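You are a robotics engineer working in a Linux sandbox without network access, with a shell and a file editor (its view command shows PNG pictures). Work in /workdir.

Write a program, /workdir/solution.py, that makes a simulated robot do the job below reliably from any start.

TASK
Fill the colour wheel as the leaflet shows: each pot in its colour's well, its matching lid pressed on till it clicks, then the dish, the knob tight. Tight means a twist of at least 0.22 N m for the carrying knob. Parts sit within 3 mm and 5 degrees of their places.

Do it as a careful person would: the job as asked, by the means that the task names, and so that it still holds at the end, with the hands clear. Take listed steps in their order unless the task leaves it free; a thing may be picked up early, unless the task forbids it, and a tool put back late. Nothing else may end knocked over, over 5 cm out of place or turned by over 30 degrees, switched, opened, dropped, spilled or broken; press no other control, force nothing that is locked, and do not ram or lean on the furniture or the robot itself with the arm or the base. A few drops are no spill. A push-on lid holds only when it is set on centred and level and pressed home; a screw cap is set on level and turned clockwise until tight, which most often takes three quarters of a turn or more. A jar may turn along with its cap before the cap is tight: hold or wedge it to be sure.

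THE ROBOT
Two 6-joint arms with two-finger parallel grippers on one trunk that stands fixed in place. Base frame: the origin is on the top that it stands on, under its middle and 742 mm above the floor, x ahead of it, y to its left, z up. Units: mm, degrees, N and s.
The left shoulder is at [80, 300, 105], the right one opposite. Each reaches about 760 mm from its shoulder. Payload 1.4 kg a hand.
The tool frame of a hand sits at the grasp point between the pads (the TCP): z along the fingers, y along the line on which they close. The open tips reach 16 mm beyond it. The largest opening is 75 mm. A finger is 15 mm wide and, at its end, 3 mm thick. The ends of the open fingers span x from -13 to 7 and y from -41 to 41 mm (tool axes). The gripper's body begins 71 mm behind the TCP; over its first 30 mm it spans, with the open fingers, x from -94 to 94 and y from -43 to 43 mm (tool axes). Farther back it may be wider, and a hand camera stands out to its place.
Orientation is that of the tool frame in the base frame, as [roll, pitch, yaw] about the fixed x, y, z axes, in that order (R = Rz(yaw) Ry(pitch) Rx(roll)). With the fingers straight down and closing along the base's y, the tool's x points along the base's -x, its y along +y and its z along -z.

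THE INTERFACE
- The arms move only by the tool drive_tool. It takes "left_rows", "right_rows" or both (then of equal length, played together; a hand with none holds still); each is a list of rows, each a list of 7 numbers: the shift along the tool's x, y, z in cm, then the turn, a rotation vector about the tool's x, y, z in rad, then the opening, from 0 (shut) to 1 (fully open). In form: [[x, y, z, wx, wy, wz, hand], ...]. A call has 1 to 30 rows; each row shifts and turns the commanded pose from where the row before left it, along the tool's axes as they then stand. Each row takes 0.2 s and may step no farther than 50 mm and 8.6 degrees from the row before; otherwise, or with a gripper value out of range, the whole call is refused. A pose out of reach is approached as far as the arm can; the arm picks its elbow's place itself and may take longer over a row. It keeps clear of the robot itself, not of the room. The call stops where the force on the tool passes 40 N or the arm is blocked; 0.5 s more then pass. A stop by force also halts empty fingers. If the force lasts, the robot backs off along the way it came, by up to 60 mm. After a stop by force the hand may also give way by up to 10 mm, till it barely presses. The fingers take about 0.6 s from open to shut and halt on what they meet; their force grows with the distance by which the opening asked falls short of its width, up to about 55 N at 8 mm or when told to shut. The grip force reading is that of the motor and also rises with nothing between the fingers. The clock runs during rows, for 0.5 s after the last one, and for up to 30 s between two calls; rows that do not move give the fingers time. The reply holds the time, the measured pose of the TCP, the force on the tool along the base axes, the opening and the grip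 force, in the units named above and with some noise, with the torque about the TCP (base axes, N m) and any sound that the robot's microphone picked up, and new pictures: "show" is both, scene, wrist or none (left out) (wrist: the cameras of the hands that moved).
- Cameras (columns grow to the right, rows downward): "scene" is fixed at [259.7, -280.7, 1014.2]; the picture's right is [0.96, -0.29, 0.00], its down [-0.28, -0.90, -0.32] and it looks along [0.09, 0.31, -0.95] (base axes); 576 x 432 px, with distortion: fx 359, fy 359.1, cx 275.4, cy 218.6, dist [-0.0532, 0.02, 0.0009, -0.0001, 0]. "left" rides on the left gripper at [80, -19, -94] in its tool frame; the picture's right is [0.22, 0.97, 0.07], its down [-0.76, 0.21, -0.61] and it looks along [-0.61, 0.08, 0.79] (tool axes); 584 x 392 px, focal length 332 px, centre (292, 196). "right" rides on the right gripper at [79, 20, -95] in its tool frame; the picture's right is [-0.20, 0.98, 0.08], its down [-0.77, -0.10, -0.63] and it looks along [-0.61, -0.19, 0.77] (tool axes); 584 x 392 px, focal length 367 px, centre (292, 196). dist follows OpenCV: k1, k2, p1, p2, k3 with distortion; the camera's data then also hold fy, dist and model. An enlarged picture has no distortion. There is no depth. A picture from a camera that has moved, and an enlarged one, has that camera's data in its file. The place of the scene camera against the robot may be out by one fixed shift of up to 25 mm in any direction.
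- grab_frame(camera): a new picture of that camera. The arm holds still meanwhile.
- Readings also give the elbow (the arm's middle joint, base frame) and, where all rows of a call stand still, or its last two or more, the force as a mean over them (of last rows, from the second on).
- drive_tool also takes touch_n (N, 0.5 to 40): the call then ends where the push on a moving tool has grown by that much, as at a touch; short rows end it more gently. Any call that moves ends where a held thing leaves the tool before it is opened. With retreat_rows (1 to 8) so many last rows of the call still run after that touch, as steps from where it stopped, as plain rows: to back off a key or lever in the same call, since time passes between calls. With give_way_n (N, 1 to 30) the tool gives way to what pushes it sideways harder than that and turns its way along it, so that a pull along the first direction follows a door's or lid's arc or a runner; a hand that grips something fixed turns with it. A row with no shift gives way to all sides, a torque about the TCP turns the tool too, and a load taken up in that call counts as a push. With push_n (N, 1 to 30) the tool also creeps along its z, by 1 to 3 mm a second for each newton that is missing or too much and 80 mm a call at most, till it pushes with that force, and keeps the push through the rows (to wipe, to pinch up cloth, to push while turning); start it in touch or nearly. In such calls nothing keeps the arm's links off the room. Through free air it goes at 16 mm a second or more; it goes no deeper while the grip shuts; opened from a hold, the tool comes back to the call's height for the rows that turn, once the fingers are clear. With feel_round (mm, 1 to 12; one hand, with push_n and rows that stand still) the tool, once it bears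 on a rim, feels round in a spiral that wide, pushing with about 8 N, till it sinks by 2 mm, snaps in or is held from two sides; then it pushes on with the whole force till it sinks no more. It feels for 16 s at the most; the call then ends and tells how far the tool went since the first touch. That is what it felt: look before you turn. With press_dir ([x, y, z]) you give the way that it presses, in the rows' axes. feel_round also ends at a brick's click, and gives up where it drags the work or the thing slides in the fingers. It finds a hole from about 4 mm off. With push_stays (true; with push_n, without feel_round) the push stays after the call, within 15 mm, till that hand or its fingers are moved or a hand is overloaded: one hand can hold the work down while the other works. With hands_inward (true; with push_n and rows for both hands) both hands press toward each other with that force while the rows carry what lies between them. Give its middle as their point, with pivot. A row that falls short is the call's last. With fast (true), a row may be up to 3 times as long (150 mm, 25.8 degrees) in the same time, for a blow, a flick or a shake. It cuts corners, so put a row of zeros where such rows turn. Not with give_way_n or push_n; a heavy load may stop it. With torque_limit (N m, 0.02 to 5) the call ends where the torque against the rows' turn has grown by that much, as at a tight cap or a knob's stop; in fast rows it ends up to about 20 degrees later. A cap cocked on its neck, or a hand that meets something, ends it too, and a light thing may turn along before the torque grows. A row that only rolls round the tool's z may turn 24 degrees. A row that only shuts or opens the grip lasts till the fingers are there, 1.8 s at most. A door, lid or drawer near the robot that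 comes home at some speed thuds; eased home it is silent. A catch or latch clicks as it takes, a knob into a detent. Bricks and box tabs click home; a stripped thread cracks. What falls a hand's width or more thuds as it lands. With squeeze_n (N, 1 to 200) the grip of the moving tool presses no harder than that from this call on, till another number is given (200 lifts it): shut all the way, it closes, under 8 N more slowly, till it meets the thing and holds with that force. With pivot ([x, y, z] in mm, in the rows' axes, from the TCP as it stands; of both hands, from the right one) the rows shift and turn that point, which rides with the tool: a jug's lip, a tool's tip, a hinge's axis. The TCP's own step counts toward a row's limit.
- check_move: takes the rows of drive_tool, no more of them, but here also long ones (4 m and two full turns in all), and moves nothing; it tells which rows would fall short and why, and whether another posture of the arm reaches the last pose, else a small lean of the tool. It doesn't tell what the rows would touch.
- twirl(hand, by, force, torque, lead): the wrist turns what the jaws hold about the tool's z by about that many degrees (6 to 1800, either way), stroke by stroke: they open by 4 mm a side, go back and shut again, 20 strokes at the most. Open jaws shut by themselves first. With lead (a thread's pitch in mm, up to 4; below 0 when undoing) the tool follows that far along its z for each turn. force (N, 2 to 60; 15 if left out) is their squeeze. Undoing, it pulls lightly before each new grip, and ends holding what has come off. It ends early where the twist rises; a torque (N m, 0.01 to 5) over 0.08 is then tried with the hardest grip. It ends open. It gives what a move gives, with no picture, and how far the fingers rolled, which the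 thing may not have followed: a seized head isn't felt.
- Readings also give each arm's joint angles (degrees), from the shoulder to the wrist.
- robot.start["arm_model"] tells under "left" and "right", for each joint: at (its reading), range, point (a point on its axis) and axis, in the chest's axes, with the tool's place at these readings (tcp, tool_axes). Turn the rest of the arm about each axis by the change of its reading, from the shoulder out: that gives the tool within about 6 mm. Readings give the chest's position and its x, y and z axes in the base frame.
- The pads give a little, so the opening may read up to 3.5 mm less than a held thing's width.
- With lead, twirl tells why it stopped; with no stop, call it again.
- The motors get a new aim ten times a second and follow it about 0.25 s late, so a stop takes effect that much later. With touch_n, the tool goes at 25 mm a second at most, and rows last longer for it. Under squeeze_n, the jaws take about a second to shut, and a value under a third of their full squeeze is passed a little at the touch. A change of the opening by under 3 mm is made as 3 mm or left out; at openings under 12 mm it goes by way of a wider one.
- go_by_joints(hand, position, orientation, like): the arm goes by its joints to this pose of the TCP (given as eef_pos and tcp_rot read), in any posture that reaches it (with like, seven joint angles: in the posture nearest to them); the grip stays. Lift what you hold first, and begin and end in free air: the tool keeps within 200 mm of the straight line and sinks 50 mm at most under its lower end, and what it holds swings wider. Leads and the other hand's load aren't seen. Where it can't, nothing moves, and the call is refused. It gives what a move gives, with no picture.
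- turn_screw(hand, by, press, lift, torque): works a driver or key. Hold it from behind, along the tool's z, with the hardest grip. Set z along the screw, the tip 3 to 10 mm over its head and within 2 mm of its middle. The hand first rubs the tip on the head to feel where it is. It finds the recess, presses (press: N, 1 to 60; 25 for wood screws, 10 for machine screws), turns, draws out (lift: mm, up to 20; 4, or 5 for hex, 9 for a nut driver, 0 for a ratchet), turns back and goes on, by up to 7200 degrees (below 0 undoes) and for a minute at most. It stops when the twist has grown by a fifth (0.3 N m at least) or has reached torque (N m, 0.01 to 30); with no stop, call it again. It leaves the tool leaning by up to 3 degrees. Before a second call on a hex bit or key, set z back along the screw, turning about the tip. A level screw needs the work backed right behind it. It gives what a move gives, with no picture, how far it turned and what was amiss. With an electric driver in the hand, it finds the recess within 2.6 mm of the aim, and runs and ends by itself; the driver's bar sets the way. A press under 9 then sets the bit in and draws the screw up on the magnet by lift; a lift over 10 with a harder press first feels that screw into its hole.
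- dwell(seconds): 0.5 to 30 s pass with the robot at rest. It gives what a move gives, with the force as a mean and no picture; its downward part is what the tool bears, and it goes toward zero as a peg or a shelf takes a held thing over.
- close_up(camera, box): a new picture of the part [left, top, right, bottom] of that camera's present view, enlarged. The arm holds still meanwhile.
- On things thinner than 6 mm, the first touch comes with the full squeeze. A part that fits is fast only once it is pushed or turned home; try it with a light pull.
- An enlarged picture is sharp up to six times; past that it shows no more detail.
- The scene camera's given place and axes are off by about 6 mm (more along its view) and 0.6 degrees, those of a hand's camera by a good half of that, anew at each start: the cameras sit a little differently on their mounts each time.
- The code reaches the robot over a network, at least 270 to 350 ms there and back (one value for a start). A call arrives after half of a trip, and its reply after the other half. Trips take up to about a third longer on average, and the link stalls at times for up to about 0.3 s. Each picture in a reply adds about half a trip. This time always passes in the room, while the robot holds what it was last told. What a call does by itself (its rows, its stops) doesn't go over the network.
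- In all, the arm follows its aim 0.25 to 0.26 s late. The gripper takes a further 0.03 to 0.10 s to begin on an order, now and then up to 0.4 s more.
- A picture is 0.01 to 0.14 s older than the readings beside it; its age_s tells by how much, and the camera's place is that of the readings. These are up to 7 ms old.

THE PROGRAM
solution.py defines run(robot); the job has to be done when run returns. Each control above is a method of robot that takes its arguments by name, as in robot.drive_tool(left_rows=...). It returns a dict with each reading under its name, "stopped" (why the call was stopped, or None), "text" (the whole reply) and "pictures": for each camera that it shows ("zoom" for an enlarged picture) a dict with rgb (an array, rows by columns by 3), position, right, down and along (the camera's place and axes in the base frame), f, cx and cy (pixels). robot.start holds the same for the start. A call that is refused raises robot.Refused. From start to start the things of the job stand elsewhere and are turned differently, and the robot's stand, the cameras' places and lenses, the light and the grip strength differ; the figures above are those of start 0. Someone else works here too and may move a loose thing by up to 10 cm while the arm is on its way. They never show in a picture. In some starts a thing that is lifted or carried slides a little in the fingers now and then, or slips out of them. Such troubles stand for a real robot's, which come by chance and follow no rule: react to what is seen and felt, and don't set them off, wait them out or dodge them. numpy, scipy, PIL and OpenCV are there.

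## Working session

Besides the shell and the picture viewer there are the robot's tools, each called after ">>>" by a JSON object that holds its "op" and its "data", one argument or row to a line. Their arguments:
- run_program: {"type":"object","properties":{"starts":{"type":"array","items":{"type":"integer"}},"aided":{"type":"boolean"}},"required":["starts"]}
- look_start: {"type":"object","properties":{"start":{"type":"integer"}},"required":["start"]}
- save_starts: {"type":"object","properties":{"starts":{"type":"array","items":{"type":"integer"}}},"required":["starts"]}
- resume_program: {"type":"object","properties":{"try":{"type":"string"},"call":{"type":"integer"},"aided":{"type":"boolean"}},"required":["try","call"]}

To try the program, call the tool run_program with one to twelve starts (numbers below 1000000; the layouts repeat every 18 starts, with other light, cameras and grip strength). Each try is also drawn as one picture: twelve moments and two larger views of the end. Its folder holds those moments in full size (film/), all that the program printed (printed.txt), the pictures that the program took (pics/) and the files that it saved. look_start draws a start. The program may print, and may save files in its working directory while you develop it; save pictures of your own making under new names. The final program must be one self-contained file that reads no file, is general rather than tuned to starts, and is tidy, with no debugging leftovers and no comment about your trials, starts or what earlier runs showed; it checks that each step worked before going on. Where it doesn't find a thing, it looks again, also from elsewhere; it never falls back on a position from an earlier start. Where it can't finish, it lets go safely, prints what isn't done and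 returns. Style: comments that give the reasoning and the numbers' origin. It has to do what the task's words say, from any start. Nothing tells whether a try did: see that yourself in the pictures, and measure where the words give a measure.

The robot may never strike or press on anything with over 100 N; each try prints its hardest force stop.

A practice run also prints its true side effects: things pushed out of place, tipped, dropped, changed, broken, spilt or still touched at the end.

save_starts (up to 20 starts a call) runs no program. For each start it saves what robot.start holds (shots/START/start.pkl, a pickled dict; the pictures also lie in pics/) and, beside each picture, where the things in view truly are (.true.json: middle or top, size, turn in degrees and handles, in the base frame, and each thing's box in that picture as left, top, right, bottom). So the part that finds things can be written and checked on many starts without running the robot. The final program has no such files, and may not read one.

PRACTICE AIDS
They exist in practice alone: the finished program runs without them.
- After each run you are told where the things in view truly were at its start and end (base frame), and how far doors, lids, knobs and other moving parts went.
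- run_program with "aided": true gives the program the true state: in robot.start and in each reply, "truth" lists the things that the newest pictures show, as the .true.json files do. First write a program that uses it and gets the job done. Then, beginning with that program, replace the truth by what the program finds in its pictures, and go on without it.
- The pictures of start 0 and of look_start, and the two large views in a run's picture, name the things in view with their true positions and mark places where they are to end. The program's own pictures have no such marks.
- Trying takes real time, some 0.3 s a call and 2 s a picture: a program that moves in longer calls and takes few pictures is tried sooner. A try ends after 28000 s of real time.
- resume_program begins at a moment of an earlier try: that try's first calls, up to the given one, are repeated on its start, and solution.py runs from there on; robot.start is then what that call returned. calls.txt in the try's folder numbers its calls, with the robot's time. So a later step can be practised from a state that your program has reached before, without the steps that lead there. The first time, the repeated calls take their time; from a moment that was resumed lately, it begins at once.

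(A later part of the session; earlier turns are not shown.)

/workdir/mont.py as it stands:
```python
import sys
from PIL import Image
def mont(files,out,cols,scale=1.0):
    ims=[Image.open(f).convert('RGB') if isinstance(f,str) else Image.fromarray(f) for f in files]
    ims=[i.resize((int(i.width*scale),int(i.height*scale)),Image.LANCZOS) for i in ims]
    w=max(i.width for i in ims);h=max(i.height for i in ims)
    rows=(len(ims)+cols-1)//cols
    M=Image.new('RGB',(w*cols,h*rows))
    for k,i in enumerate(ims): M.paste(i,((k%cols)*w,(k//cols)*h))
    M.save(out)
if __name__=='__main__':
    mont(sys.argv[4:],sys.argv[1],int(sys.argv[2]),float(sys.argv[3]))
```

```bash
cd /workdir && cat src/c_things.py src/d_arm.py
```

```text
# ---------------------------------------------------------------------------
# The things. Their sizes were measured in close-up pictures; a kit is larger or smaller
# as a whole by a few percent. Each pose lies in the middle of the thing's underside.
# ---------------------------------------------------------------------------

# In the leaflet's order, which runs clockwise round the wheel.
COLOURS = ("red", "orange", "yellow", "green", "teal", "blue", "purple", "pink")
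TINTS = hue_tint([352, 22, 47, 115, 172, 228, 275, 328])
BROWN = hue_tint(16)


def plan_grid(xs, ys, height):
    return np.stack(np.meshgrid(xs, ys, [height], indexing="ij"), -1)[:, :, 0].astype(float)


class Thing:
    SOLIDS = []  # (radius, foot, top) of the cylinders that it is made of; the first is gripped
    GRIP = 0.0  # how far above its underside the fingertips end
    ENTRY = 0.0  # how far above its place it first meets what it goes onto

    def __init__(self, name, tint=WHITE, base=None, seat=(0, 0, 0)):
        self.name, self.tint = name, tint
        self.base, self.seat = base, np.array(seat, float)  # what it goes onto, and where on that
        self.scale = 1.0
        self.pose = None  # None while it is lost or held
        self.last_seen = np.zeros(3)
        self.home = False

    def outline(self, eye):
        outline = np.concatenate(self.sketch(eye / self.scale))
        outline["at"] *= self.scale
        return outline

    @property
    def solids(self):
        return np.array(self.SOLIDS) * self.scale

    @property
    def width(self):
        return 2 * self.solids[0, 0]

    @property
    def radius(self):
        return self.solids[:, 0].max()

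    @property
    def height(self):
        return self.solids[:, 2].max()

    @property
    def place(self):
        """The pose that it is to end in."""
        return self.base.pose @ shift(self.seat * self.scale)

    def lose(self):
        if self.pose is not None:
            self.last_seen = self.pose[:3, 3]
        self.pose, self.home = None, False

    def middle(self, pose=None):
        return apply(self.pose if pose is None else pose, self.height / 2 * Z)

    def bodies(self, pose=None):
        rims = [np.r_[radius * AROUND + low * Z, radius * AROUND + high * Z] for radius, low, high in self.solids]
        return [apply(self.pose if pose is None else pose, rim) for rim in rims]

    def skin(self, eye):
        """Points on its coloured side that face the camera."""
        radius, low, high = self.solids[0]
        facing = spoke(heading(eye) + np.arange(-50, 51, 10))
        return np.concatenate([radius * facing + height * Z for height in np.linspace(low, high, 7)[2:5]])

    def likeness(self, view):
        """How much each pixel looks like it. Neighbouring colours lie 24 degrees of hue apart."""
        hues = view.hues()
        return norm(hues) * np.clip((20 - angle(hues, self.tint)) / 10, 0, 1)


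class Pot(Thing):
    SOLIDS = [(19.9, 0, 31), (17.7, 31, 37)]
    GRIP, ENTRY = 16.0, 11.0

    def sketch(self, eye):
        parts = [cylinder_end(eye, 19.9, 1.5, -1, self.tint), flanks(eye, 19.9, 1.5, 28, self.tint),
                 ring(20, 29, -Z, self.tint, AROUND @ eye > 25), cylinder_end(eye, 17.2, 37, 1, WHITE)]
        if eye[2] > 45:
            # The paint lies 6 below the mouth, whose near rim hides a part of it.
            paint = 15.9 * AROUND + 31 * Z
            at_mouth = paint + (eye - paint) * 6 / (eye[2] - 31)
            parts += [ring(15.9, 31, -AROUND, self.tint, norm(at_mouth[:, :2]) < 15.5),
                      ring(15.9, 37, -AROUND, self.tint - WHITE / 2, AROUND @ eye > 15.9)]
        return parts


class Lid(Thing):
    SOLIDS = [(21.3, 0, 12.6)]
    GRIP, ENTRY = 2.5, 6.8

    def sketch(self, eye):
        return [cylinder_end(eye, 21.3, 0, -1, self.tint), flanks(eye, 21.3, 0, 11.8, self.tint),
                cylinder_end(eye, 21.3, 11.8, 1, self.tint)]

    def skin(self, eye):
        return np.concatenate([radius * AROUND[::3] + self.height * Z for radius in (6, 13)])


class Dish(Thing):
    SOLIDS = [(15.3, 0, 23.4), (75, 0, 15.8)]
    GRIP, ENTRY = 13.0, 32.6  # it is held by its hub, above the ribs

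    def sketch(self, eye):
        parts = [cylinder_end(eye, 74, 4, -1, WHITE)]
        if eye[2] > 30:
            parts += [ring(75, 15.8, -AROUND, WHITE), ring(71.5, 15.8, AROUND, WHITE), ring(4.35, 23.4, AROUND, WHITE)[::2]]
        return parts

    def likeness(self, view):
        """White is pale and, in any light, much brighter than the mat."""
        light = view.rgb.min(-1)
        return view.clear * np.clip((light - 100) / 50, 0, 1) * (norm(chroma(view.rgb)) < 0.15 * light)


class Knob(Thing):
    SOLIDS = [(17.8, 6, 27.4), (12, 0, 6)]
    GRIP, ENTRY = 9.0, 9.2

    def sketch(self, eye):
        parts = [cylinder_end(eye, 17.3, 6.5, -1, self.tint), flanks(eye, 17.5, 6, 26, self.tint),
                 cylinder_end(eye, 16.4, 27.4, 1, self.tint)]
        if eye[2] > 40:
            # Its top catches more light than its side.
            parts.append(ring(16.4, 27.4, -AROUND, WHITE, AROUND @ eye > 25))
        return parts

    def likeness(self, view):
        """Brown is a dark, dull orange."""
        rgb = cv2.GaussianBlur(view.rgb, (0, 0), 1.2)
        strength = norm(chroma(rgb)) / (rgb.max(-1) + 15)
        dull = np.clip((strength - 0.12) / 0.08, 0, 1) * np.clip((160 - rgb.max(-1)) / 40, 0, 1)
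        return view.clear * dull * np.clip((22 - angle(chroma(rgb), BROWN)) / 10, 0, 1)


class Wheel(Thing):
    FACE, WELL_FLOOR, COLLAR, STUD = 26.7, 15.7, 67.7, 100.3
    WELLS = 81.5 * spoke(-45 * np.arange(8))
    SOLIDS = [(111, 0, FACE), (17, FACE, COLLAR), (5, COLLAR, STUD)]

    def sketch(self, eye):
        parts = []
        for k, tint in enumerate(TINTS):
            well = ring(21.3, self.FACE, AROUND, tint)[::2]
            well["at"] += self.WELLS[k]
            border, rim = spoke(22.5 - 45 * k), spoke(np.arange(-18, 19, 3) - 45 * k)
            line = np.arange(32, 105, 5)[:, None] * border + self.FACE * Z
            parts += [well, edges(line, border, np.cross(Z, border), unit(tint + TINTS[k - 1]), 2.0),
                      edges(108.4 * rim + self.FACE * Z, np.cross(Z, rim), -rim, tint)]
        return parts

    def spot(self, view, around, extent, turns):
        """Matches the sectors' hues in a plan of the picture; gives the best pose near around."""
        wide, near = np.arange(-extent - 108, extent + 109, 4), np.arange(-108, 109, 4)
        hues = sample(view.hues(), view.pixels(apply(around, plan_grid(wide, wide, self.FACE))))
        face = plan_grid(near, near, 0)
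        matches = []
        for yaw in turns:
            sector = np.round((yaw - heading(face)) / 45).astype(int) % 8
            in_well = norm(face - apply(turn(Z, yaw), self.WELLS)[sector]) < 21
            painted = (norm(face) > 25) & (norm(face) < 107) & ~in_well
            pattern = painted[..., None] * (TINTS[sector] - TINTS.mean(0))
            likeness = cv2.matchTemplate(hues, pattern.astype(np.float32), cv2.TM_CCORR)
            i, j = np.unravel_index(likeness.argmax(), likeness.shape)
            matches.append((likeness.max(), 4 * i - extent, 4 * j - extent, yaw))
        _, x, y, yaw = max(matches)
        return around @ shift([x, y, 0]) @ turn(Z, yaw)


# ---------------------------------------------------------------------------
# An arm. Its readings are degrees and millimetres out, so it carries its own corrections,
# which Scene.calibrate finds from pictures of the wheel.
# ---------------------------------------------------------------------------

WIDEST = 75.0
# Friction holds each joint this many degrees behind its command.
STICTION = np.array([0.07, 0.18, 0.15, 0.5, 0.5, 0.55])
# Raised over its own foot, out of the other arm's way.
PARKED = np.array([0.0, -10, 50, 80, 0, 0])
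# A finger is a wedge with its front edge at x = 7. Traced in the hand cameras' pictures,
# from the tip up: (z, x of the back edge, thickness).
FINGER = np.array([(16, -4.3, 2.7), (11, -9.7, 3.4), (0, -17.9, 4.9), (-12, -26.9, 7), (-24, -45, 12), (-35, -62, 16.7), (-48, -92, 26)])
PADDING = 0.65  # the pads stand this far proud of the fingers
# The point of the pads that goes on a thing's axis: 4.5 short of the tip, mid-wedge.
PAD = np.array([0, 0, 11.5])


def finger_corners(width):
    """The corners of both fingers and of the rail that carries them, in the tool frame."""
    corners = np.array([(x, width / 2 + PADDING + y, z) for z, back, thick in FINGER for x in (back, 7) for y in (0, thick)])
    rail = np.array([(x, y, z) for x in (-92, 9) for y in (-66, 66) for z in (-80, -50)])
    return corners, corners * [1, -1, 1], rail


def open_fingers(eye):
    """The open fingers' silhouette: down the back edge, over the tip and up the outer edge."""
    knots = np.array([(back, 0, z) for z, back, _ in FINGER[3::-1]] + [(6, 0, 16), (6, 2.7, 16)]
                     + [(7, thick, z) for z, _, thick in FINGER[2:6]]) + (WIDEST / 2 + PADDING) * Y
    inwards = [Y] * 4 + [-Z] + [-Y] * 4
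    return np.concatenate([edges(np.linspace(a, b, 6)[1:-1] * mirror, unit(b - a) * mirror, inward * mirror, -WHITE)
                           for a, b, inward in zip(knots, knots[1:], inwards) for mirror in (1, 1 - 2 * Y)])


def hand_balls(width, camera):
    """Balls (x, y, z, radius) that fill the hand. Those far from the tips have 4 mm to spare."""
    balls = [(x, side * (width / 2 + PADDING + thick / 2), z - 1.5, thick / 2)
             for (z, back, thick), count in zip(FINGER, (2, 3, 4, 4, 4, 4, 5))
             for x in np.linspace(back + thick / 2, 7 - thick / 2, count) for side in (-1, 1)]
    balls += [(x, y, -69, 21) for x in (-80, -55, -30, -5) for y in (-31, 0, 31)]
    balls += [(-44, 0, -110, 38), (-44, 0, -166, 52), (-78, 0, -94, 24)]
    housing = apply(camera, -12 * Z)
    balls += [(*housing, 24), (45, housing[1], -113, 16), (15, housing[1], -116, 16)]
    return np.array(balls)


def camera_pose(picture):
    pose = shift(picture["position"])
    pose[:3, :3] = Rotation.from_matrix(np.c_[picture["right"], picture["down"], picture["along"]]).as_matrix()
    return pose


def paced(path):
    """Rows along a path of postures, slow at both ends and well within 50 mm and 8.6 degrees each."""
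    poses = forward(path)
    steps = inv(poses[:-1]) @ poses[1:]
    turns = np.degrees(Rotation.from_matrix(steps[:, :3, :3]).magnitude())
    sizes = np.max([norm(steps[:, :3, 3]) / 24, turns / 4.5, abs(np.diff(path, axis=0)).max(1) / 5], 0)
    gone = np.r_[0, np.cumsum(sizes + 1e-6)]
    wanted = gone[-1] * np.sin(np.linspace(0, np.pi / 2, int(gone[-1]) + 3)[1:]) ** 2
    return np.stack([np.interp(wanted, gone, joint) for joint in path.T], -1)


class Arm:
    def __init__(self, robot, side):
        self.robot, self.side = robot, side
        self.mount = shift([*robot.start["arm_model"][side]["point"][0][:2], 0])
        self.foot = self.mount
        self.offsets = np.zeros(6)
        self.lag = np.zeros(6)
        self.balance = np.ones(3)
        self.opening = WIDEST
        self.station = PARKED  # where it stays while the other arm moves
        self.load = self.hold = None  # the held thing and its pose in the tool frame
        self.read(robot.start)
        self.camera = self.bracket = inv(self.tool) @ camera_pose(robot.start["pictures"][side])

    def read(self, reply):
        pose = shift(reply[self.side + "_eef_pos"])
        pose[:3, :3] = Rotation.from_euler("xyz", reply[self.side + "_tcp_rot"], degrees=True).as_matrix()
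        self.q = backward(inv(self.mount) @ pose)
        self.width = reply[self.side + "_width"]
        self.force = np.array(reply.get(self.side + "_mean force", reply[self.side + "_ft_force"]))
        return reply

    def pose(self, q):
        return self.foot @ forward(q + self.offsets)

    def posture(self, pose):
        return backward(inv(self.foot) @ pose) - self.offsets

    @property
    def tool(self):
        return self.pose(self.q)

    @property
    def held(self):
        return self.tool @ self.hold

    def balls(self, q, width, laden):
        """Centres and radii of balls that fill the hand, the forearm and, if laden, the load."""
        _, elbow, wrist, _, tool = (self.foot @ link for link in links(q + self.offsets))
        hand = hand_balls(width, self.camera)
        if laden and self.load:
            hand = np.r_[hand, np.pad(np.concatenate(self.load.bodies(self.hold))[::3], ((0, 0), (0, 1)))]
        forearm = [elbow[..., None, :3, 3] * (1 - k) + wrist[..., None, :3, 3] * k for k in (0, 0.35, 0.7, 1)]
        return np.concatenate([apply(tool, hand[:, :3]), *forearm], -2), np.r_[hand[:, 3], [45] * 4]

    def stump(self):
        """Its foot plate and first joints, as cylinders (pose, radius, low, high)."""
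        plate = [(self.foot @ shift(y * Y), 45, 0, 22) for y in (-70, -25, 25, 70)]
        return plate + [(self.foot, 52, 0, 140)]

    def limbs(self, q):
        """The rest of the arm in this posture, as cylinders."""
        shoulder, elbow, wrist, _, tool = (self.foot @ link for link in links(q + self.offsets))
        forearm = standing(elbow[:3, 3], wrist[:3, 3] - elbow[:3, 3])
        return [(shoulder, 42, 0, 305), (forearm, 45, 0, 295), (tool, 105, -230, -45), (tool, 60, -45, 16)]

    def view(self, picture, past_fingers=True):
        view = View(picture, self.tool @ self.camera, self.balance)
        if past_fingers:
            view = view.behind([apply(self.tool, corners) for corners in finger_corners(self.width)], 5)
        view.arm, view.q = self, self.q
        return view

    def picture(self):
        return self.play([self.q], show="wrist")["pictures"][self.side]

    def look(self):
        return self.view(self.picture())

    def find_fingers(self, views):
        """Corrects the camera's seat by the open fingers, which alone are dark in all these views."""
        view = copy.copy(views[0])
        brightest = np.max([view.rgb for view in views], (0, 3))
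        view.rgb = np.dstack([np.minimum(brightest, 130)] * 3)
        view.pose, view.clear = self.bracket, np.ones_like(view.clear)
        seat, met, seen = fit(open_fingers, [view], np.eye(4), [8] * 3 + [0.3] * 3, 12)
        note("fingers", self.side, seat[:3, 3], met, seen)
        if met > 0.7 * seen:
            self.camera = self.bracket = inv(seat) @ self.bracket

    def play(self, postures, **options):
        """Drives through these postures, one a row. Gives the last reply."""
        aims, before = [self.q + self.lag], self.q
        for q in postures:
            # Leading each joint by its friction makes a long move end within about 2 mm.
            self.lag = np.clip(self.lag + 0.1 * (q - before), -STICTION, STICTION)
            aims.append(q + self.lag)
            before = q
        poses = forward(aims)
        rows = [np.r_[step[:3, 3] / 10, np.radians(turn_vector(step)), self.opening / WIDEST].tolist()
                for step in inv(poses[:-1]) @ poses[1:]]
        for first in range(0, len(rows), 30):
            reply = self.read(self.robot.drive_tool(**{self.side + "_rows": rows[first:first + 30]}, **options))
            tell(reply)
            if self.load and self.width < self.load.width - 10:
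                lost, self.load = self.load, None
                lost.last_seen = self.tool[:3, 3]
                raise Trouble(f"the {lost.name} slipped out")
            if reply["stopped"]:
                break
        return reply

    def line(self, *poses, pace=8.0, rest=0, **options):
        """Goes straight through these poses, by pace mm a row, and rests for some rows."""
        path = []
        for start, end in zip((self.tool, *poses), poses):
            step = gap(start, end)
            count = int(max(norm(step[:3]) / pace, norm(step[3:]) / 4)) + 1
            path += [nudge(start, step * (k + 1) / count) for k in range(count)]
        postures = self.posture(np.array(path + path[-1:] * rest))
        if leeway(postures).min() < min(-2.5, leeway(self.q) - 0.5):
            raise Trouble("a pose is out of reach")
        return self.play(postures, **options)

    def shift_by(self, step, rows=2, **options):
        """A fine move by the three big joints alone, since the wrist sticks most."""
        slopes = 10 * (self.pose(self.q + 0.1 * np.eye(6)[:3])[:, :3, 3] - self.tool[:3, 3])
        turns = np.linalg.solve(slopes @ slopes.T + 0.05 * np.eye(3), slopes @ step)
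        shares = np.minimum(np.arange(1, rows + 2) / rows, 1)
        return self.play(self.q + shares[:, None] * np.r_[turns, 0, 0, 0], **options)

    def settle(self, point, within):
        for _ in range(4):
            if norm(point - self.tool[:3, 3]) > within:
                self.shift_by(0.85 * (point - self.tool[:3, 3]))

    def fingers(self, opening, **options):
        self.opening = min(opening, WIDEST)
        return self.play([self.q] * 2, **options)

    def press(self, force, rows, **options):
        """Pushes straight down."""
        return self.play([self.q] * rows, push_n=force, press_dir=(-self.tool[2, :3]).tolist(), **options)
```

```bash
cd /workdir && cat src/e_scene.py src/f_plan.py
```

```text
# ---------------------------------------------------------------------------
# The scene. Its origin is where the wheel first stands, on top of the mat.
# ---------------------------------------------------------------------------

TABLE = -11.3  # the mat's thickness


def box_distance(beyond):
    """Signed distance to a box, from how far a point lies beyond each pair of its sides."""
    return norm(np.maximum(beyond, 0)) + np.minimum(beyond.max(-1), 0)


def cylinder_distance(points, radius, low, high):
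    heights = points[..., 2]
    return box_distance(np.stack([np.hypot(points[..., 0], points[..., 1]) - radius, np.maximum(low - heights, heights - high)], -1))


def convincing(met, seen):
    """The share of an outline that met edges, marked down where little of it was in sight."""
    return met / (seen + 12)


class Scene:
    def __init__(self, arms):
        self.arms = arms
        self.wheel = wheel = Wheel("wheel")
        self.pots = [Pot(f"{colour} pot", tint, wheel, well + Wheel.WELL_FLOOR * Z)
                     for colour, tint, well in zip(COLOURS, TINTS, Wheel.WELLS)]
        self.lids = [Lid(f"{colour} lid", pot.tint, pot, 30.2 * Z) for colour, pot in zip(COLOURS, self.pots)]
        self.dish = Dish("dish", WHITE, wheel, Wheel.COLLAR * Z)
        self.knob = Knob("knob", BROWN - 0.45 * WHITE, self.dish, 23.4 * Z)
        self.parts = [*self.pots, *self.lids, self.dish, self.knob]
        self.sightings = []
        self.chance = np.random.default_rng(0)
        self.mat = np.eye(4)
        self.mat_half = np.array([180.0, 370])
        self.wall = 380.0
        # The robot's base frame. Until the wheel is seen, the origin is the middle of the arms' reach.
        self.stand = shift(-450 * X)
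        for arm in arms:
            arm.foot = self.stand @ arm.mount

    def standing_about(self, but=()):
        return [thing for thing in (self.wheel, *self.parts) if thing.pose is not None and thing not in but]

    def unblocked(self, view, thing, pose):
        """The view with whatever stands between the camera and this thing masked out."""
        if thing is self.wheel:
            return view.behind(thing.bodies(pose)[1:] + [body for other in self.standing_about([thing]) for body in other.bodies()])
        distance = norm(thing.middle(pose) - view.eye)
        bodies = [body for other in self.standing_about([thing]) for body in other.bodies()
                  if norm(body.mean(0) - view.eye) < distance]
        disc, *post = self.wheel.bodies()
        if norm((pose - self.wheel.pose)[:2, 3]) < self.wheel.radius:
            bodies = [body for body in bodies if not np.array_equal(body, disc)]
        return view.behind(bodies, 2)

    def other(self, arm):
        return self.arms[arm is self.arms[0]]

    def measure(self, thing, view, pose, spread, reach):
        """A thing's pose as this view has it, fitted from a guess, and how convincing it is."""
        pose, met, seen = fit(thing.outline, [self.unblocked(view, thing, pose)], pose, spread, reach)
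        return pose, convincing(met, seen)

    def move_wheel(self, pose):
        """What is on the wheel goes with it."""
        change = pose @ inv(self.wheel.pose)
        for thing in [self.wheel] + [part for part in self.parts if part.home]:
            thing.pose = change @ thing.pose

    # --- Calibration ---

    def sight_wheel(self, view, extent, turns=(0,)):
        """The wheel's pose as this view has it, sought within extent of the known one, or None."""
        pose = self.wheel.spot(view, self.wheel.pose, extent, turns)
        pose, met, seen = fit(self.wheel.outline, [self.unblocked(view, self.wheel, pose)], pose, [20] * 3 + [5] * 3, 10)
        return pose if met > 100 and convincing(met, seen) > 0.6 else None

    def add_sighting(self, view, pose):
        outline = self.wheel.outline(view.eye)[::2]
        at, pixels, normal, found = self.unblocked(view, self.wheel, pose).find(outline, pose, 0.8)
        good = found & (norm(pixels - view.pixels(apply(pose, at))) < 1)
        self.sightings.append((view, at[good] / self.wheel.scale, pixels[good], normal[good]))

    def calibrate(self):
        """Fits the joints' offsets, the feet, the cameras' seats and the kit's size to the sightings."""
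        arm_doubt = np.r_[0.1, [2.5] * 5, [6] * 3, [1.5] * 3, [0.4] * 3, [0.35] * 3]
        doubt = np.r_[0.03, [40] * 3, 1, 1, 8, arm_doubt, arm_doubt]

        def misses(guess):
            values = guess * doubt
            for thing in (self.wheel, *self.parts):
                thing.scale = 1 + values[0]
            for arm, (offsets, foot, camera) in zip(self.arms, values[7:].reshape(2, 3, 6)):
                arm.offsets, arm.camera = offsets, nudge(np.eye(4), camera) @ arm.bracket
                arm.foot = nudge(nudge(self.stand, values[1:7]) @ arm.mount, foot)
                views = [sighting[0] for sighting in self.sightings if sighting[0].arm is arm]
                for view, tool in zip(views, arm.pose(np.array([view.q for view in views] + [arm.q]))):
                    view.pose = tool @ arm.camera
            # A picture's edges share the joints' play, so each counts as if it were 8 px out.
            return np.concatenate([guess] + [((view.pixels(at * self.wheel.scale) - pixels) * normal).sum(1) / 8
                                             for view, at, pixels, normal in self.sightings])

        left = misses(least_squares(misses, 0 * doubt, ftol=1e-4).x)
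        return 8 * left[len(doubt):].std()

    def learn_colours(self, views):
        """Takes each camera's colour cast from the wheel's white middle, and the hues from its sectors."""
        def colour(views, points):
            points = (points + Wheel.FACE * Z) * self.wheel.scale
            views = [self.unblocked(view, self.wheel, self.wheel.pose) for view in views]
            return np.median(np.concatenate([sample(view.rgb, view.pixels(points)[None])[0][view.sees(points)] for view in views]), 0)

        for arm in self.arms:
            own = [view for view in views if view.arm is arm]
            white = colour(own, 21 * AROUND)
            arm.balance = white.mean() / white
            for view in own:
                view.rgb *= arm.balance
        for pot, lid, well in zip(self.pots, self.lids, Wheel.WELLS):
            pot.tint = lid.tint = unit(chroma(colour(views, 0.6 * well + 6 * AROUND)))

    # --- The mat and the wall ---

    def measure_room(self, views):
        """Finds the mat's sides, where dark turns to light, and the foot of the wall on the left."""
        views = [view.behind(self.wheel.bodies()) for view in views]

        def steps(yaw, ranges, half_length, height):
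            """The median step in log brightness across each line that lies square to this heading."""
            points = apply(turn(Z, yaw), plan_grid(ranges, np.arange(-half_length, half_length, 6), height))
            rises = []
            for view in views:
                pixels = view.pixels(points)
                good = (sample(view.clear, pixels) > 0.9) & (angle(view.eye - points, Z) < 62)
                rise = gaussian_filter1d(np.log(sample(view.rgb, pixels)[..., 0] + 10), 3, axis=0, order=1, mode="nearest")
                rises.append(np.ma.array(rise, mask=~minimum_filter1d(good, 11, axis=0)))
            rises = np.ma.concatenate(rises, 1)
            return np.ma.median(rises, 1).filled(0) * (rises.count(1) > 12)

        for k, (ranges, half_length) in enumerate([(np.arange(150.0, 215), 330), (np.arange(330.0, 440), 160)]):
            strength = sum(np.sqrt(steps(90 * k + yaw, ranges, half_length, 0).clip(0)) for yaw in (0, 180))
            note("mat", ranges[strength.argmax()], strength.max())
            if strength.max() < 0.1:
                return False
            self.mat_half[k] = ranges[strength.argmax()]
        # A wall that doesn't show is taken to begin right behind the mat.
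        ranges = self.mat_half[1] + np.arange(24, 120)
        strength = abs(steps(90, ranges, 200, TABLE))
        peaks = (strength == maximum_filter1d(strength, 7)) & (strength > 0.35 * strength.max())
        self.wall = ranges[peaks.argmax()]
        note("wall", self.wall, ranges[peaks], (100 * strength[peaks]).round(1))
        return True

    def off_mat(self, points):
        return box_distance(abs(apply(inv(self.mat), points)[..., :2]) - self.mat_half)

    def clearance(self, centres, radii, but=(), more=()):
        """The least gap between these balls and the room, the things and more cylinders."""
        on_mat = apply(inv(self.mat), centres)
        x, y, z = np.moveaxis(on_mat, -1, 0)
        # Fingertips have to come within 3 mm of the floor, so it is counted 6 farther off.
        floor = 6 + np.minimum(z - TABLE, box_distance(abs(on_mat + 50 * Z) - [*self.mat_half, 50]))
        # The leaflet stands behind the mat and leans back by over 25 degrees.
        leaflet = 0.9 * (self.mat_half[0] + 15 - x) + 0.42 * z
        gaps = np.min([floor, leaflet, self.wall - y], 0)
        cylinders = [(thing.pose, *solid) for thing in self.standing_about(but) for solid in thing.solids]
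        cylinders += [(self.stand, 60, 0, 1000), *more] + [part for arm in self.arms for part in arm.stump()]
        for pose, radius, low, high in cylinders:
            near = norm(centres - pose[:3, 3]) < radii + np.hypot(radius, max(high, -low)) + 50
            gaps[near] = np.minimum(gaps[near], cylinder_distance(apply(inv(pose), centres[near]), radius, low, high))
        return (gaps - radii).min(-1)

    def room(self, arm, q, width=None, but=()):
        """The clearance of an arm in these postures while the other is at its station.

        With a width it is that of the bare hand so far open, else of the hand as it is.
        """
        other = self.other(arm)
        return self.clearance(*arm.balls(q, width or max(arm.width, arm.opening), width is None), but, other.limbs(other.station))

    # --- Finding loose things ---

    def rests(self, thing, spot):
        """The ways that a thing can rest about this spot, as (pose, spread, handicap)."""
        beyond = self.off_mat(spot)
        outward = unit(np.array([self.off_mat(spot + way) - beyond for way in np.eye(3)]))
        floors = [0.0] * int(beyond < 15) + [TABLE] * int(beyond > thing.radius - 15)
        if norm(spot[:2] - self.wheel.pose[:2, 3]) < self.wheel.radius:
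            floors = [Wheel.FACE * thing.scale]

        def posed(height, axis):
            return standing(np.r_[spot[:2], height], axis) @ shift(-thing.height / 2 * Z)

        ways = [(posed(floor + thing.height / 2, Z), [15, 15, 1.5, 0.5, 0.5, 1], 0) for floor in floors]
        if -12 < beyond < thing.radius + 20:
            # Over the mat's edge it leans by 17 to 29 degrees, with its rim on the table.
            ways.append((posed(TABLE + 0.37 * thing.radius + 0.46 * thing.height, Z + 0.4 * outward), [15, 15, 2, 5, 5, 1], 0.02))
        if isinstance(thing, (Pot, Knob)):
            ways += [(posed(floor + thing.radius, axis), [15, 15, 2, 4, 4, 30], 0.06) for floor in floors for axis in AROUND[::6]]
        return ways

    def readings(self, thing, views, spot):
        """Fits of each way to rest at this spot, as (merit, pose)."""
        about = shift(spot * [1, 1, 0])
        views = [self.unblocked(view, thing, about) for view in views if view.sees(spot + thing.radius * AROUND).mean() > 0.5]
        views.sort(key=lambda view: norm(view.eye - spot) / (0.01 + view.sees(spot + thing.radius * AROUND).mean()))
        for view in views[:2]:
            for pose, spread, handicap in self.rests(thing, spot):
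                pose, met, seen = fit(thing.outline, [view], pose, spread, 12)
                yield convincing(met, seen) - handicap, pose

    def spots(self, thing, views):
        """The likeliest places of a thing, from a plan of where the pictures show its colour."""
        far, side = self.mat_half + 30
        grid = apply(self.mat, plan_grid(np.arange(-far - 200, far, 4), np.arange(-side - 60, side + 60, 4), 14))
        total, count = 0, 0.3
        for view in views:
            view = view.behind(self.wheel.bodies())
            pixels = view.pixels(grid)
            steep = np.clip((65 - angle(view.eye - grid, Z)) / 25, 0, 1)
            total = total + steep * sample(thing.likeness(view).astype(np.float32), pixels)
            count = count + steep * sample(view.clear, pixels)
        plan = total / count
        blobs = cv2.GaussianBlur(plan, (0, 0), thing.radius / 8) - cv2.GaussianBlur(plan, (0, 0), thing.radius / 3)
        peaks = (blobs == cv2.dilate(blobs, np.ones((11, 11)))) & (blobs > 0.08)
        return grid[peaks][np.argsort(-blobs[peaks])[:5]]

    def identify(self, things, views):
        """Gives those of these things that show in the views their poses, the surest first."""
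        found = [(merit, pose, thing) for thing in things for spot in self.spots(thing, views)
                 for merit, pose in self.readings(thing, views, spot)]
        for merit, pose, thing in sorted(found, key=lambda reading: -reading[0]):
            taken = any(norm(other.middle() - thing.middle(pose)) < 0.6 * (other.radius + thing.radius)
                        for other in self.standing_about([self.wheel]))
            if merit > 0.45 and thing.pose is None and not taken:
                thing.pose = pose
                thing.merit = merit
        return found

    def refresh(self, view):
        """Measures the loose things close to the camera anew; those that have gone are lost."""
        for thing in self.standing_about([self.wheel]):
            if thing.home or norm(thing.middle() - view.eye) > 250:
                continue
            if self.unblocked(view, thing, thing.pose).sees(thing.bodies()[0]).mean() > 0.75:
                pose, merit = self.measure(thing, view, thing.pose, [10, 10, 2, 3, 3, 10], 10)
                merit, pose = max([(merit, pose), *self.readings(thing, [view], thing.middle())], key=lambda reading: reading[0])
                note("   see", thing.name, merit, gap(thing.pose, pose)[:3], "at", pose[:3, 3], "tilt", angle(pose[:3, 2], Z))
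                if merit > 0.45:
                    thing.pose = pose
                else:
                    thing.lose()
        self.identify([thing for thing in self.parts if thing.pose is None], [view])


# ---------------------------------------------------------------------------
# Planning: how to get somewhere, how to hold a thing and where to look from.
# ---------------------------------------------------------------------------

HOVER = 40.0  # from this far above a grasp the fingertips clear a pot by about 20
HEADINGS = turn(Z, np.arange(0, 360, 10))
# Beyond these pitches the gripper's body or the camera comes down to the mat.
PITCHES = np.array([-34, -22, -10, 0, 10, 18, 26, 34, 42, 50, 56])


def shortfall(value, wanted, usual):
    """A cost that is 1 where a value falls short by the usual amount."""
    return (np.maximum(wanted - value, 0) / usual) ** 2


def raised(tool, rise):
    """Tool pose(s) drawn back upward, square to the line on which the fingers close."""
    closing = tool[..., :3, 1]
    return shift(rise * unit(Z - closing[..., 2:] * closing)) @ tool


def route(scene, arm, goal):
    """Postures to a goal: all joints turn evenly, and the shoulder lifts the hand over what is in the way.

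    A load is carried no higher than need be, so that it has not far to fall.
    """
    shares = np.r_[[0] * 20, np.linspace(0, 1, 41), [1] * 20]
    columns = np.round(40 * shares).astype(int)
    lifts = np.arange(21)
    ways = []
    for detour in (0, -12, 12, -30, 30):
        along = shares[20:-20, None, None]
        grid = arm.q + along * (goal - arm.q) + np.sin(np.pi * along) * detour * np.eye(6)[0] - 1.5 * lifts[:, None] * np.eye(6)[1]
        room = scene.room(arm, grid)
        centres, radii = arm.balls(grid, arm.width, True)
        # Below 50 mm it could meet a pot that someone has moved.
        costs = shortfall(room, 28, 4) + shortfall((centres[..., 2] - radii).min(-1), 55, 8) + 0.1 * lifts
        costs += shortfall(norm(links(grid)[3][..., :2, 3]), 110, 5)  # over its foot the swing is ill defined
        totals = [np.where(lifts == 0, 0, np.inf)]
        for column in columns:
            totals.append(minimum_filter1d(totals[-1], 3) + costs[column])
        chosen = [0]
        for total in totals[-2:0:-1]:
            chosen.insert(0, np.where(abs(lifts - chosen[0]) <= 1, total, np.inf).argmin())
        ways.append((room[columns, chosen].min() - min(room[0, 0], room[-1, 0], 15), grid[columns, chosen]))
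        if ways[-1][0] > -2:
            break
    spare, path = max(ways, key=lambda way: way[0])
    note("  route", arm.side, goal.round(), "spare", spare, len(ways)) if len(ways) > 1 else None
    if spare < -8:
        raise Trouble("there is no free way for the arm")
    return paced(path)


def travel(scene, arm, goal):
    """Takes the other arm to its station, then this one to a posture."""
    other = scene.other(arm)
    moves = [(other, other.station)] if abs(other.q - other.station).max() > 8 else []
    for mover, posture in moves + [(arm, goal)]:
        if mover.play(route(scene, mover, posture))["stopped"]:
            raise Trouble("the arm was stopped on its way")
        if abs(mover.q - posture).max() > 4:
            note("  off by", mover.q - posture)
            mover.play(paced(np.linspace(mover.q, posture)))


def grasps(thing, lean=0.0):
    """Tool poses against a thing, one for each pitch, with the fingertips at its GRIP height."""
    pitches = np.radians(PITCHES)
    heights = thing.GRIP * thing.scale + 4.5 * np.cos(pitches) + 6 * abs(np.sin(pitches))
    return shift(heights[:, None] * Z) @ turn(X, lean) @ turn(Y, -PITCHES) @ DOWN @ shift(-PAD)


def awkwardness(scene, arm, thing, tools, width, rises=(0, 12, 25, HOVER)):
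    """The cost of coming down to each of these tool poses; infinite where it can't be done."""
    q = arm.posture(np.array([raised(tools, rise) for rise in rises]))
    slack = leeway(q).min(0)
    room = np.zeros(slack.shape)
    if (slack > 0).any():
        room[slack > 0] = scene.room(arm, q[:, slack > 0], width, [thing]).min(0)
    _, _, elbow, _, side, roll = np.moveaxis(q.min(0), -1, 0)
    # With the elbow nearly stretched, the readings are up to 15 mm farther out than the calibration knows.
    cost = shortfall(room, 12, 3.5) + shortfall(slack, 8, 4) + shortfall(elbow, 68, 8) + (side / 40) ** 2 + (roll / 120) ** 2
    return np.where(room > 1, cost, np.inf)


def best_headings(scene, arm, thing, pose, holds, width):
    """For each grasp, the cost and tool pose at the best heading round the thing's axis."""
    tools = pose @ HEADINGS @ holds[:, None]
    costs = awkwardness(scene, arm, thing, tools, width)
    # Among equals, stay with what the arm is already poised for.
    costs += np.minimum(abs(arm.posture(raised(tools, HOVER)) - arm.q).max(-1) / 12, 1)
    return costs.min(1), tools[np.arange(len(holds)), costs.argmin(1)]


def resting_places(scene, thing, lying):
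    """Free poses on the mat where a thing can be put down to be taken anew."""
    far, side = scene.mat_half - thing.radius - 25
    spots = apply(scene.mat, plan_grid(np.arange(-far, far, 20), np.arange(-side, side, 20), 0)).reshape(-1, 3)
    room = np.min([norm(spots - other.pose[:3, 3]) - other.radius for other in scene.standing_about([thing])], 0)
    poses = []
    while room.max() > thing.radius + 15 and len(poses) < 10:
        poses.append(shift(spots[room.argmax()]))
        room[norm(spots - spots[room.argmax()]) < 90] = 0
    on_side = shift(thing.radius * Z) @ HEADINGS[::3] @ turn(Y, 90) @ shift(-thing.height / 2 * Z)
    return poses + [pose @ way for pose in poses[:6] for way in on_side if lying]


def plan_carry(scene, thing, holder=None):
    """The next leg of a thing's way to its place: (arm, tool pose, pose of the thing there).

    The tool pose is that for taking it or, given the arm that holds it, for putting it down.
    Where no one grasp suits both ends, the way leads over the mat, where either arm takes it anew.
    """
    wide, narrow = thing.width + 16, thing.width + 10
    # Pressed from a steep angle, a thing twists in the fingers.
    steepness = np.tile(((PITCHES - 12) / 20) ** 2, len(scene.arms))

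    def options(pose, width, lean=0):
        rated = [best_headings(scene, arm, thing, pose, grasps(thing, lean), width) for arm in scene.arms]
        return tuple(np.concatenate(part) for part in zip(*rated))

    if not holder:
        # A thing that is taken askew rights itself between the pads, or else when it is put down.
        leans = np.array([0, -12, 12, -24, 24])
        costs, tools = map(np.array, zip(*(options(thing.pose, wide + abs(lean) / 4, lean) for lean in leans)))
        costs += (leans[:, None] / 6) ** 2
        taking, tools = costs.min(0) + steepness, tools[costs.argmin(0), np.arange(costs.shape[1])]
    lying = angle((holder.held if holder else thing.pose)[:3, 2], Z) > 45
    for stops in ([thing.place], [thing.place] + resting_places(scene, thing, lying)):
        there = np.array([options(stop, narrow)[0] for stop in stops])
        legs = (there[:, None] + there + steepness).min(-1) + 4
        onward = np.r_[0, legs[1:, 0]]
        onward = np.minimum(onward, (legs + onward).min(1))
        if holder:
            costs, tools = zip(*(best_headings(scene, holder, thing, stop, inv(holder.hold)[None], narrow) for stop in stops))
            totals = np.array(costs) + onward[:, None]
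        else:
            totals = taking + there + onward[:, None]
        if totals.min() < 16:
            break
    note("  plan", thing.name, "held" if holder else "", "cost", totals.min(), "direct", totals[0].min(), "stops", len(stops))
    if np.isinf(totals.min()):
        raise Trouble(f"the {thing.name} is out of the hands' reach")
    stop, choice = np.unravel_index(totals.argmin(), totals.shape)
    if holder:
        return holder, tools[stop][0], stops[stop]
    return scene.arms[choice // len(PITCHES)], tools[choice], stops[stop]


def lookouts(scene, arm, points):
    """Free postures over the mat, drawn at random, and how well each shows each point (0 to 1)."""
    postures = scene.chance.uniform([-85, -25, 60, 50, -25, -105], [85, 42, 125, 82, 25, 105], (4000, 6))
    heights = arm.pose(postures)[:, 2, 3]
    postures = postures[(heights > 125) & (heights < 270)]
    postures = postures[scene.room(arm, postures) > 40]
    cameras = arm.pose(postures) @ arm.camera
    blank = arm.view(arm.robot.start["pictures"][arm.side])
    if arm.load:
        blank = blank.behind(arm.load.bodies(arm.held))
    shown = sample(cv2.erode(blank.clear, np.ones((41, 41))), blank.pixels(apply(blank.pose @ inv(cameras), points)))
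    rays = cameras[:, None, :3, 3] - points
    return postures, shown * np.clip((62 - angle(rays, Z)) / 20, 0, 1) * np.clip((560 - norm(rays)) / 200, 0, 1)
```

```bash
cd /workdir && cat src/g_survey.py src/h_skills.py src/i_job.py src/dev.py; cat tools.py; ls runs | tail -30
```

```text
# ---------------------------------------------------------------------------
# Looking round.
# ---------------------------------------------------------------------------


def first_sighting(scene, arm):
    """Swings the arm inward, its fingers 200 mm above the table, until the wheel shows."""
    inward = -np.sign(arm.mount[1, 3])
    for swing in (30, 50, 10, 70):
        arm.play(paced(np.linspace(arm.q, [inward * swing, 0, 80, 83, 0, 0])))
        view = arm.look()
        pose = scene.sight_wheel(view, 280, range(0, 360, 5))
        if pose is not None:
            if not scene.sightings:
                scene.stand = inv(shift(pose[:3, 3]) @ turn(Z, heading(pose[:3, 0]))) @ scene.stand
            scene.add_sighting(view, pose)
            scene.calibrate()
            return view
    raise Trouble("the wheel was not found")


def study_wheel(scene, arm):
    """Views of the wheel from postures that differ as much as they can."""
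    views = [first_sighting(scene, arm)]
    for _ in range(5):
        postures, shown = lookouts(scene, arm, Wheel.WELLS + Wheel.FACE * Z)
        novelty = np.min([norm((postures - view.q) * [1.5, 1.5, 1.5, 1, 1, 0.5]) for view in views], 0)
        travel(scene, arm, postures[np.argmax(novelty * (shown.mean(1) > 0.6 * shown.mean(1).max()))])
        views.append(arm.look())
        pose = scene.sight_wheel(views[-1], 80)
        if pose is not None:
            scene.add_sighting(views[-1], pose)
            scene.calibrate()
    return views


def sweep(scene, arm, points, most):
    """Yields views until all these points have shown well, most of them twice."""
    postures, shown = lookouts(scene, arm, points)
    wanting = np.ones(len(points))
    for _ in range(most):
        gains = shown @ wanting**2
        if gains.max() < 0.012 * len(points):
            return
        travel(scene, arm, postures[gains.argmax()])
        wanting *= 1 - 0.75 * shown[gains.argmax()]
        shown[norm(postures - postures[gains.argmax()]) < 25] = 0
        yield arm.look()


def own_half(scene, arm):
    """Points on an arm's half of the mat and on the table round it."""
    far, side = scene.mat_half + 60
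    points = plan_grid(np.arange(-far, far - 20, 25), np.sign(arm.mount[1, 3]) * np.arange(-25, side, 25), 10).reshape(-1, 3)
    points = apply(scene.mat, points)
    return points[norm(points - scene.wheel.pose[:3, 3]) > scene.wheel.radius]


def survey(scene):
    """Calibrates both arms, measures the mat and finds the parts."""
    for arm in scene.arms:
        arm.play(paced(np.linspace(arm.q, PARKED)))
    views = []
    for arm in scene.arms:
        own = study_wheel(scene, arm)
        for view in sweep(scene, arm, own_half(scene, arm), 7):
            own.append(view)
            pose = scene.sight_wheel(view, 20)
            if pose is not None:
                scene.add_sighting(view, pose)
        arm.find_fingers(own)
        travel(scene, arm, PARKED)
        views += own
    error = scene.calibrate()
    note("calibrated", error, "scale", 150 * scene.wheel.scale, len(views), len(scene.sightings))
    for view in views:
        view.pose = view.arm.pose(view.q) @ view.arm.camera
    scene.learn_colours(views)
    while not scene.measure_room(views):
        if len(views) > 45:
            raise Trouble("the mat's edges were not found")
        views += [view for arm in scene.arms for view in sweep(scene, arm, own_half(scene, arm), 7)]
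    scene.identify(scene.parts, views)
    snapshot("survey", scene, views)


def search(scene, thing):
    """Looks for a lost thing: first about where it was last seen, then everywhere."""
    around = plan_grid(np.arange(-100, 101, 25), np.arange(-100, 101, 25), 15).reshape(-1, 3) + thing.last_seen * [1, 1, 0]
    arms = sorted(scene.arms, key=lambda arm: abs(norm(arm.foot[:3, 3] - thing.last_seen) - 330))
    views = []
    for arm, points, most in [(arms[0], around, 3)] + [(arm, own_half(scene, arm), 7) for arm in arms]:
        arm.fingers(WIDEST)
        views += sweep(scene, arm, points, most)
        scene.identify([part for part in scene.parts if part.pose is None], views)
        snapshot("search", scene, views)
        if thing.pose is not None:
            return
    raise Trouble(f"the {thing.name} was not found")


# ---------------------------------------------------------------------------
# Taking and putting. Each approach is corrected from a close look, so that only the
# last centimetres rest on the arm's readings.
# ---------------------------------------------------------------------------

TOUCH = 6.0  # N; the least push that stands out from the joints' friction
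SQUEEZE = 30.0  # N


def level(pose):
    """The same place and heading, flat on the mat."""
    return shift(pose[:3, 3] * [1, 1, 0]) @ turn(Z, heading(pose[:3, 0]))


def measure_hold(arm, picture):
    """Finds how the load sits in the hand. Between the pads it can slide and pitch, but little else."""
    view = arm.view(picture, past_fingers=False)
    view.pose = arm.camera
    guess = shift(-arm.hold[1, 3] * Y) @ arm.hold
    fits = [fit(arm.load.outline, [view], guess, [4, 0.7, 4, 2, 8, 2], reach) for reach in (3, 10)]
    hold, met, seen = max(fits, key=lambda result: convincing(*result[1:]))
    note("   hold", gap(arm.hold, hold), met, seen)
    if convincing(met, seen) > 0.35:
        arm.hold = hold
    shot("hold", view, [(arm.load, hold)])


def take(scene, thing):
    """Picks a thing up, and gives the arm that holds it."""
    poised = None
    for _ in range(7):
        if thing.pose is None:
            search(scene, thing)
        arm, tool, _ = plan_carry(scene, thing)
        away = gap(arm.tool, raised(tool, HOVER))
        if arm is poised and norm(away[:3]) < 20 and norm(away[3:]) < 12:
            break
        arm.opening = WIDEST
        travel(scene, arm, arm.posture(raised(tool, HOVER)))
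        view = arm.look()
        scene.refresh(view)
        shot("hover", view, [(t, t.pose) for t in scene.standing_about()])
        poised = arm if thing.pose is not None else None
    else:
        raise Trouble(f"the {thing.name} could not be made out")
    note(" take", thing.name, arm.side, arm.posture(tool).round(), "pitch", angle(tool[:3, 0], thing.pose[:3, 2]) - 90, "lean", angle(tool[:3, 1], thing.pose[:3, 2]) - 90)
    arm.opening = thing.width + 16 + abs(angle(tool[:3, 1], thing.pose[:3, 2]) - 90) / 4
    arm.line(raised(tool, 28), rest=1)
    if arm.line(raised(tool, 24), raised(tool, 1), pace=5, touch_n=TOUCH + 2)["stopped"] and arm.tool[2, 3] > tool[2, 3] + 4:
        raise Trouble(f"the fingers met something on the way down to the {thing.name}")
    note("   down", gap(tool, arm.tool))
    arm.settle(tool[:3, 3], 1.2)
    arm.fingers(0, squeeze_n=SQUEEZE)
    note("   shut", arm.width, thing.width, gap(tool, arm.tool))
    if not -5 < arm.width - thing.width < 4:
        raise Trouble(f"the fingers missed the {thing.name}")
    arm.load, arm.hold = thing, inv(arm.tool) @ thing.pose
    thing.lose()
    arm.line(raised(arm.tool, HOVER))
    measure_hold(arm, arm.picture())
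    return arm


def find_wheel(scene, view):
    """Brings the wheel's pose up to date from a close view."""
    fits = [scene.measure(scene.wheel, view, level(scene.wheel.pose), [15, 15, 4, 0.6, 0.6, 2], reach) for reach in (5, 10, 20)]
    pose, merit = max(fits, key=lambda result: result[1])
    note("   wheel", gap(scene.wheel.pose, pose), merit)
    shot("wheel", scene.unblocked(view, scene.wheel, pose), [(scene.wheel, pose)])
    if merit < 0.5:
        raise Trouble("the wheel is not where it was")
    scene.move_wheel(pose)


def sight_load(scene, arm):
    """Measures the load and what it goes onto in one picture. Gives the load's pose."""
    thing, picture = arm.load, arm.picture()
    measure_hold(arm, picture)
    view = arm.view(picture).behind(thing.bodies(arm.held))
    if thing is not scene.knob:
        find_wheel(scene, view)
    base = thing.base
    if base is scene.dish or (base is not scene.wheel and (arm.held - thing.place)[2, 3] > 25):
        pose, merit = scene.measure(base, view, base.pose, [4, 4, 1, 0.6, 0.6, 1], 5)
        note("   base", gap(base.place, pose), merit)
        shot("base", scene.unblocked(view, base, pose), [(base, pose)])
        if merit > 0.3:
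            base.pose = pose
    return arm.held


def line_up(scene, arm, sight, gaps):
    """Brings the load level and centred over its place, at each (height over the entry, tolerance) in turn."""
    thing = arm.load
    pose = sight(scene, arm)
    for height, within in gaps:
        for _ in range(7):
            goal = thing.place @ shift((thing.ENTRY * thing.scale + height) * Z)
            step, tilt = (goal - pose)[:3, 3], np.degrees(np.cross(pose[:3, 2], goal[:3, 2]))
            note("  miss", height, step, tilt)
            if norm(step[:2]) < within and abs(step[2]) < 3 * within and norm(tilt) < 2:
                break
            if norm(tilt) > 1.2 or norm(step) > 6:
                arm.line(nudge(arm.held, np.r_[step, tilt]) @ inv(arm.hold), rest=1)
            else:
                arm.shift_by(0.85 * step)
            pose = sight(scene, arm)
            within *= 1.15


def let_go(arm, pose=None):
    """Opens the fingers a little and draws them off."""
    thing, pose = arm.load, arm.held if pose is None else pose
    thing.pose, arm.load = pose, None
    arm.fingers(thing.width + 10)
    top = raised(arm.tool, HOVER)
    arm.line(top)
    if norm(gap(arm.tool, top)[:3]) > 6:
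        arm.line(top)
    arm.fingers(WIDEST)


def set_down(arm, pose):
    """Lowers the load till it meets the mat."""
    arm.line(shift((pose - arm.held)[:3, 3] + 8 * Z) @ arm.tool)
    arm.line(shift(-20 * Z) @ arm.tool, pace=2, touch_n=TOUCH)
    let_go(arm)


def lower(arm, pose, beyond=2.0):
    """Lowers the load, seen at this pose, into its place. Gives how far short of that it stopped."""
    step = (arm.load.place - pose)[:3, 3]
    end = arm.tool[2, 3] + step[2]
    start = arm.tool
    arm.line(shift((step[2] - beyond) * Z) @ arm.tool, pace=2.5, touch_n=TOUCH)
    note("  lowered", gap(shift(step) @ start, arm.tool), arm.force)
    return arm.tool[2, 3] - end


def check(scene, arm, thing):
    """Looks whether a thing that was let go sits in its place."""
    view = arm.look()
    find_wheel(scene, view)
    pose, merit = scene.measure(thing, view, thing.place, [3, 3, 3, 3, 3, 1], 5)
    note("  check", thing.name, gap(thing.place, pose), merit)
    shot("check", scene.unblocked(view, thing, pose), [(thing, pose)])
    thing.pose, thing.home = thing.place, True


def put_pot(scene, arm):
    pot = arm.load
    line_up(scene, arm, sight_load, [(5, 0.6)])
    if lower(arm, arm.held) > 3:
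        arm.press(10, 5, feel_round=4)
    let_go(arm, pot.place)
    check(scene, arm, pot)


def put_lid(scene, arm):
    lid = arm.load
    line_up(scene, arm, sight_load, [(28, 4), (4, 0.6)])
    lower(arm, arm.held)
    arm.press(28, 15)
    note("  pressed", gap(lid.place, arm.held)[:3], arm.force)
    let_go(arm, lid.place)
    check(scene, arm, lid)


def carry(scene, arm):
    """Takes the load to its place or, if this grasp won't do for that, to a free spot."""
    thing = arm.load
    _, tool, pose = plan_carry(scene, thing, arm)
    final = np.allclose(pose, thing.place)
    note(" put", thing.name, "final" if final else pose[:3, 3], arm.posture(tool).round())
    travel(scene, arm, arm.posture(shift((max(HOVER, thing.ENTRY + 28) if final else HOVER) * Z) @ tool))
    if final:
        {Pot: put_pot, Lid: put_lid}[type(thing)](scene, arm)
    else:
        set_down(arm, pose)


# ---------------------------------------------------------------------------
# The job.
# ---------------------------------------------------------------------------


def run(robot):
    scene = Scene([Arm(robot, side) for side in ("left", "right")])
    scene.wheel.pose = np.eye(4)
    survey(scene)
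    for thing in scene.pots[:3] + scene.lids[:3]:
        while not thing.home:
            carry(scene, take(scene, thing))

import pickle, traceback, builtins, time, re, os
class Log:
    def __init__(s,robot): s.r=robot;s.start=robot.start;s.Refused=robot.Refused;s.log=[];s.n=0;s.t=0;s.add('start',{},robot.start)
    def add(s,n,k,r):
        r=dict(r);r['pictures']={c:{**p,'rgb':cv2.imencode('.png',p['rgb'])[1]} for c,p in r.get('pictures',{}).items()};r['call']=s.n
        s.t=r.get('time_s',s.t)
        s.log.append((n,k,r))
    def __getattr__(s,n):
        if n.startswith('__'): raise AttributeError(n)
        def f(**k):
            s.n+=1;r=getattr(s.r,n)(**k);s.add(n,k,r);return r
        return f
    def note(s,k,v): s.log.append(('note',k,v))
    def save(s): pickle.dump(s.log,open('log.pkl','wb'))
np.set_printoptions(precision=1,suppress=True,linewidth=200)
_job=run
def note(*a):
    with open('notes.txt','a') as f: print(f'[{LOG.n} {LOG.t:.0f}s]',*[round(float(x),2) if isinstance(x,(float,np.floating)) else re.sub(r'\s+',' ',str(x)) if isinstance(x,np.ndarray) else x for x in a],file=f)
def keep(k,v): LOG.note(k,v)
def tell(r):
    extra=[l for l in r['text'].split('\n') if l.strip() and not re.match(r'(time_s|left_|right_|chest|truth|\w+ joints allow)',l)]
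    if extra: note('    >',' | '.join(extra)[:330])
_S=[]
_init=Scene.__init__
def _i(s,arms): _init(s,arms);_S.append(s)
Scene.__init__=_i
def state(S):
    return dict(scene={k:v for k,v in S.__dict__.items() if k in('mat','mat_half','wall','stand')},
      arms=[{**{k:v for k,v in a.__dict__.items() if k not in('robot','load')},'load':a.load.name if a.load else None} for a in S.arms],
      things=[{k:v for k,v in t.__dict__.items() if k!='base'} for t in [S.wheel]+S.parts])
def snapshot(name,S,views): keep('state',(name,LOG.n,copy.deepcopy(state(S))))
def shot(name,view,items):
    keep('shot',(name,LOG.n,view.pose,np.packbits(view.clear>.5),[(t.name,T) for t,T in items],copy.deepcopy(state(_S[-1]))))
def run(robot):
    global LOG
    LOG=Log(robot)
    try: _job(LOG)
    except Exception: note(traceback.format_exc());print('CRASH',traceback.format_exc()[-300:])
    finally: note('cpu',time.process_time());snapshot('end',_S[-1],0);LOG.save()
import pickle,cv2,numpy as np
from mont import mont
def load(d):
    L=pickle.load(open(f'/workdir/runs/{d}/log.pkl','rb'))
    for n,k,r in L:
        if n!='note':
            for p in r['pictures'].values(): p['rgb']=cv2.imdecode(p['rgb'],1)
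    return L
007_start35
008_start28
008_start35
009_start4
009_start5
010_start0
010_start1
010_start2
010_start3
010_start6
010_start7
010_start8
010_start9
011_start10
011_start11
011_start12
011_start13
011_start14
011_start15
011_start16
011_start17
012_start16
013_start10
014_start0
014_start16
015_start0
015_start16
016_start0
016_start16
017_start0
```

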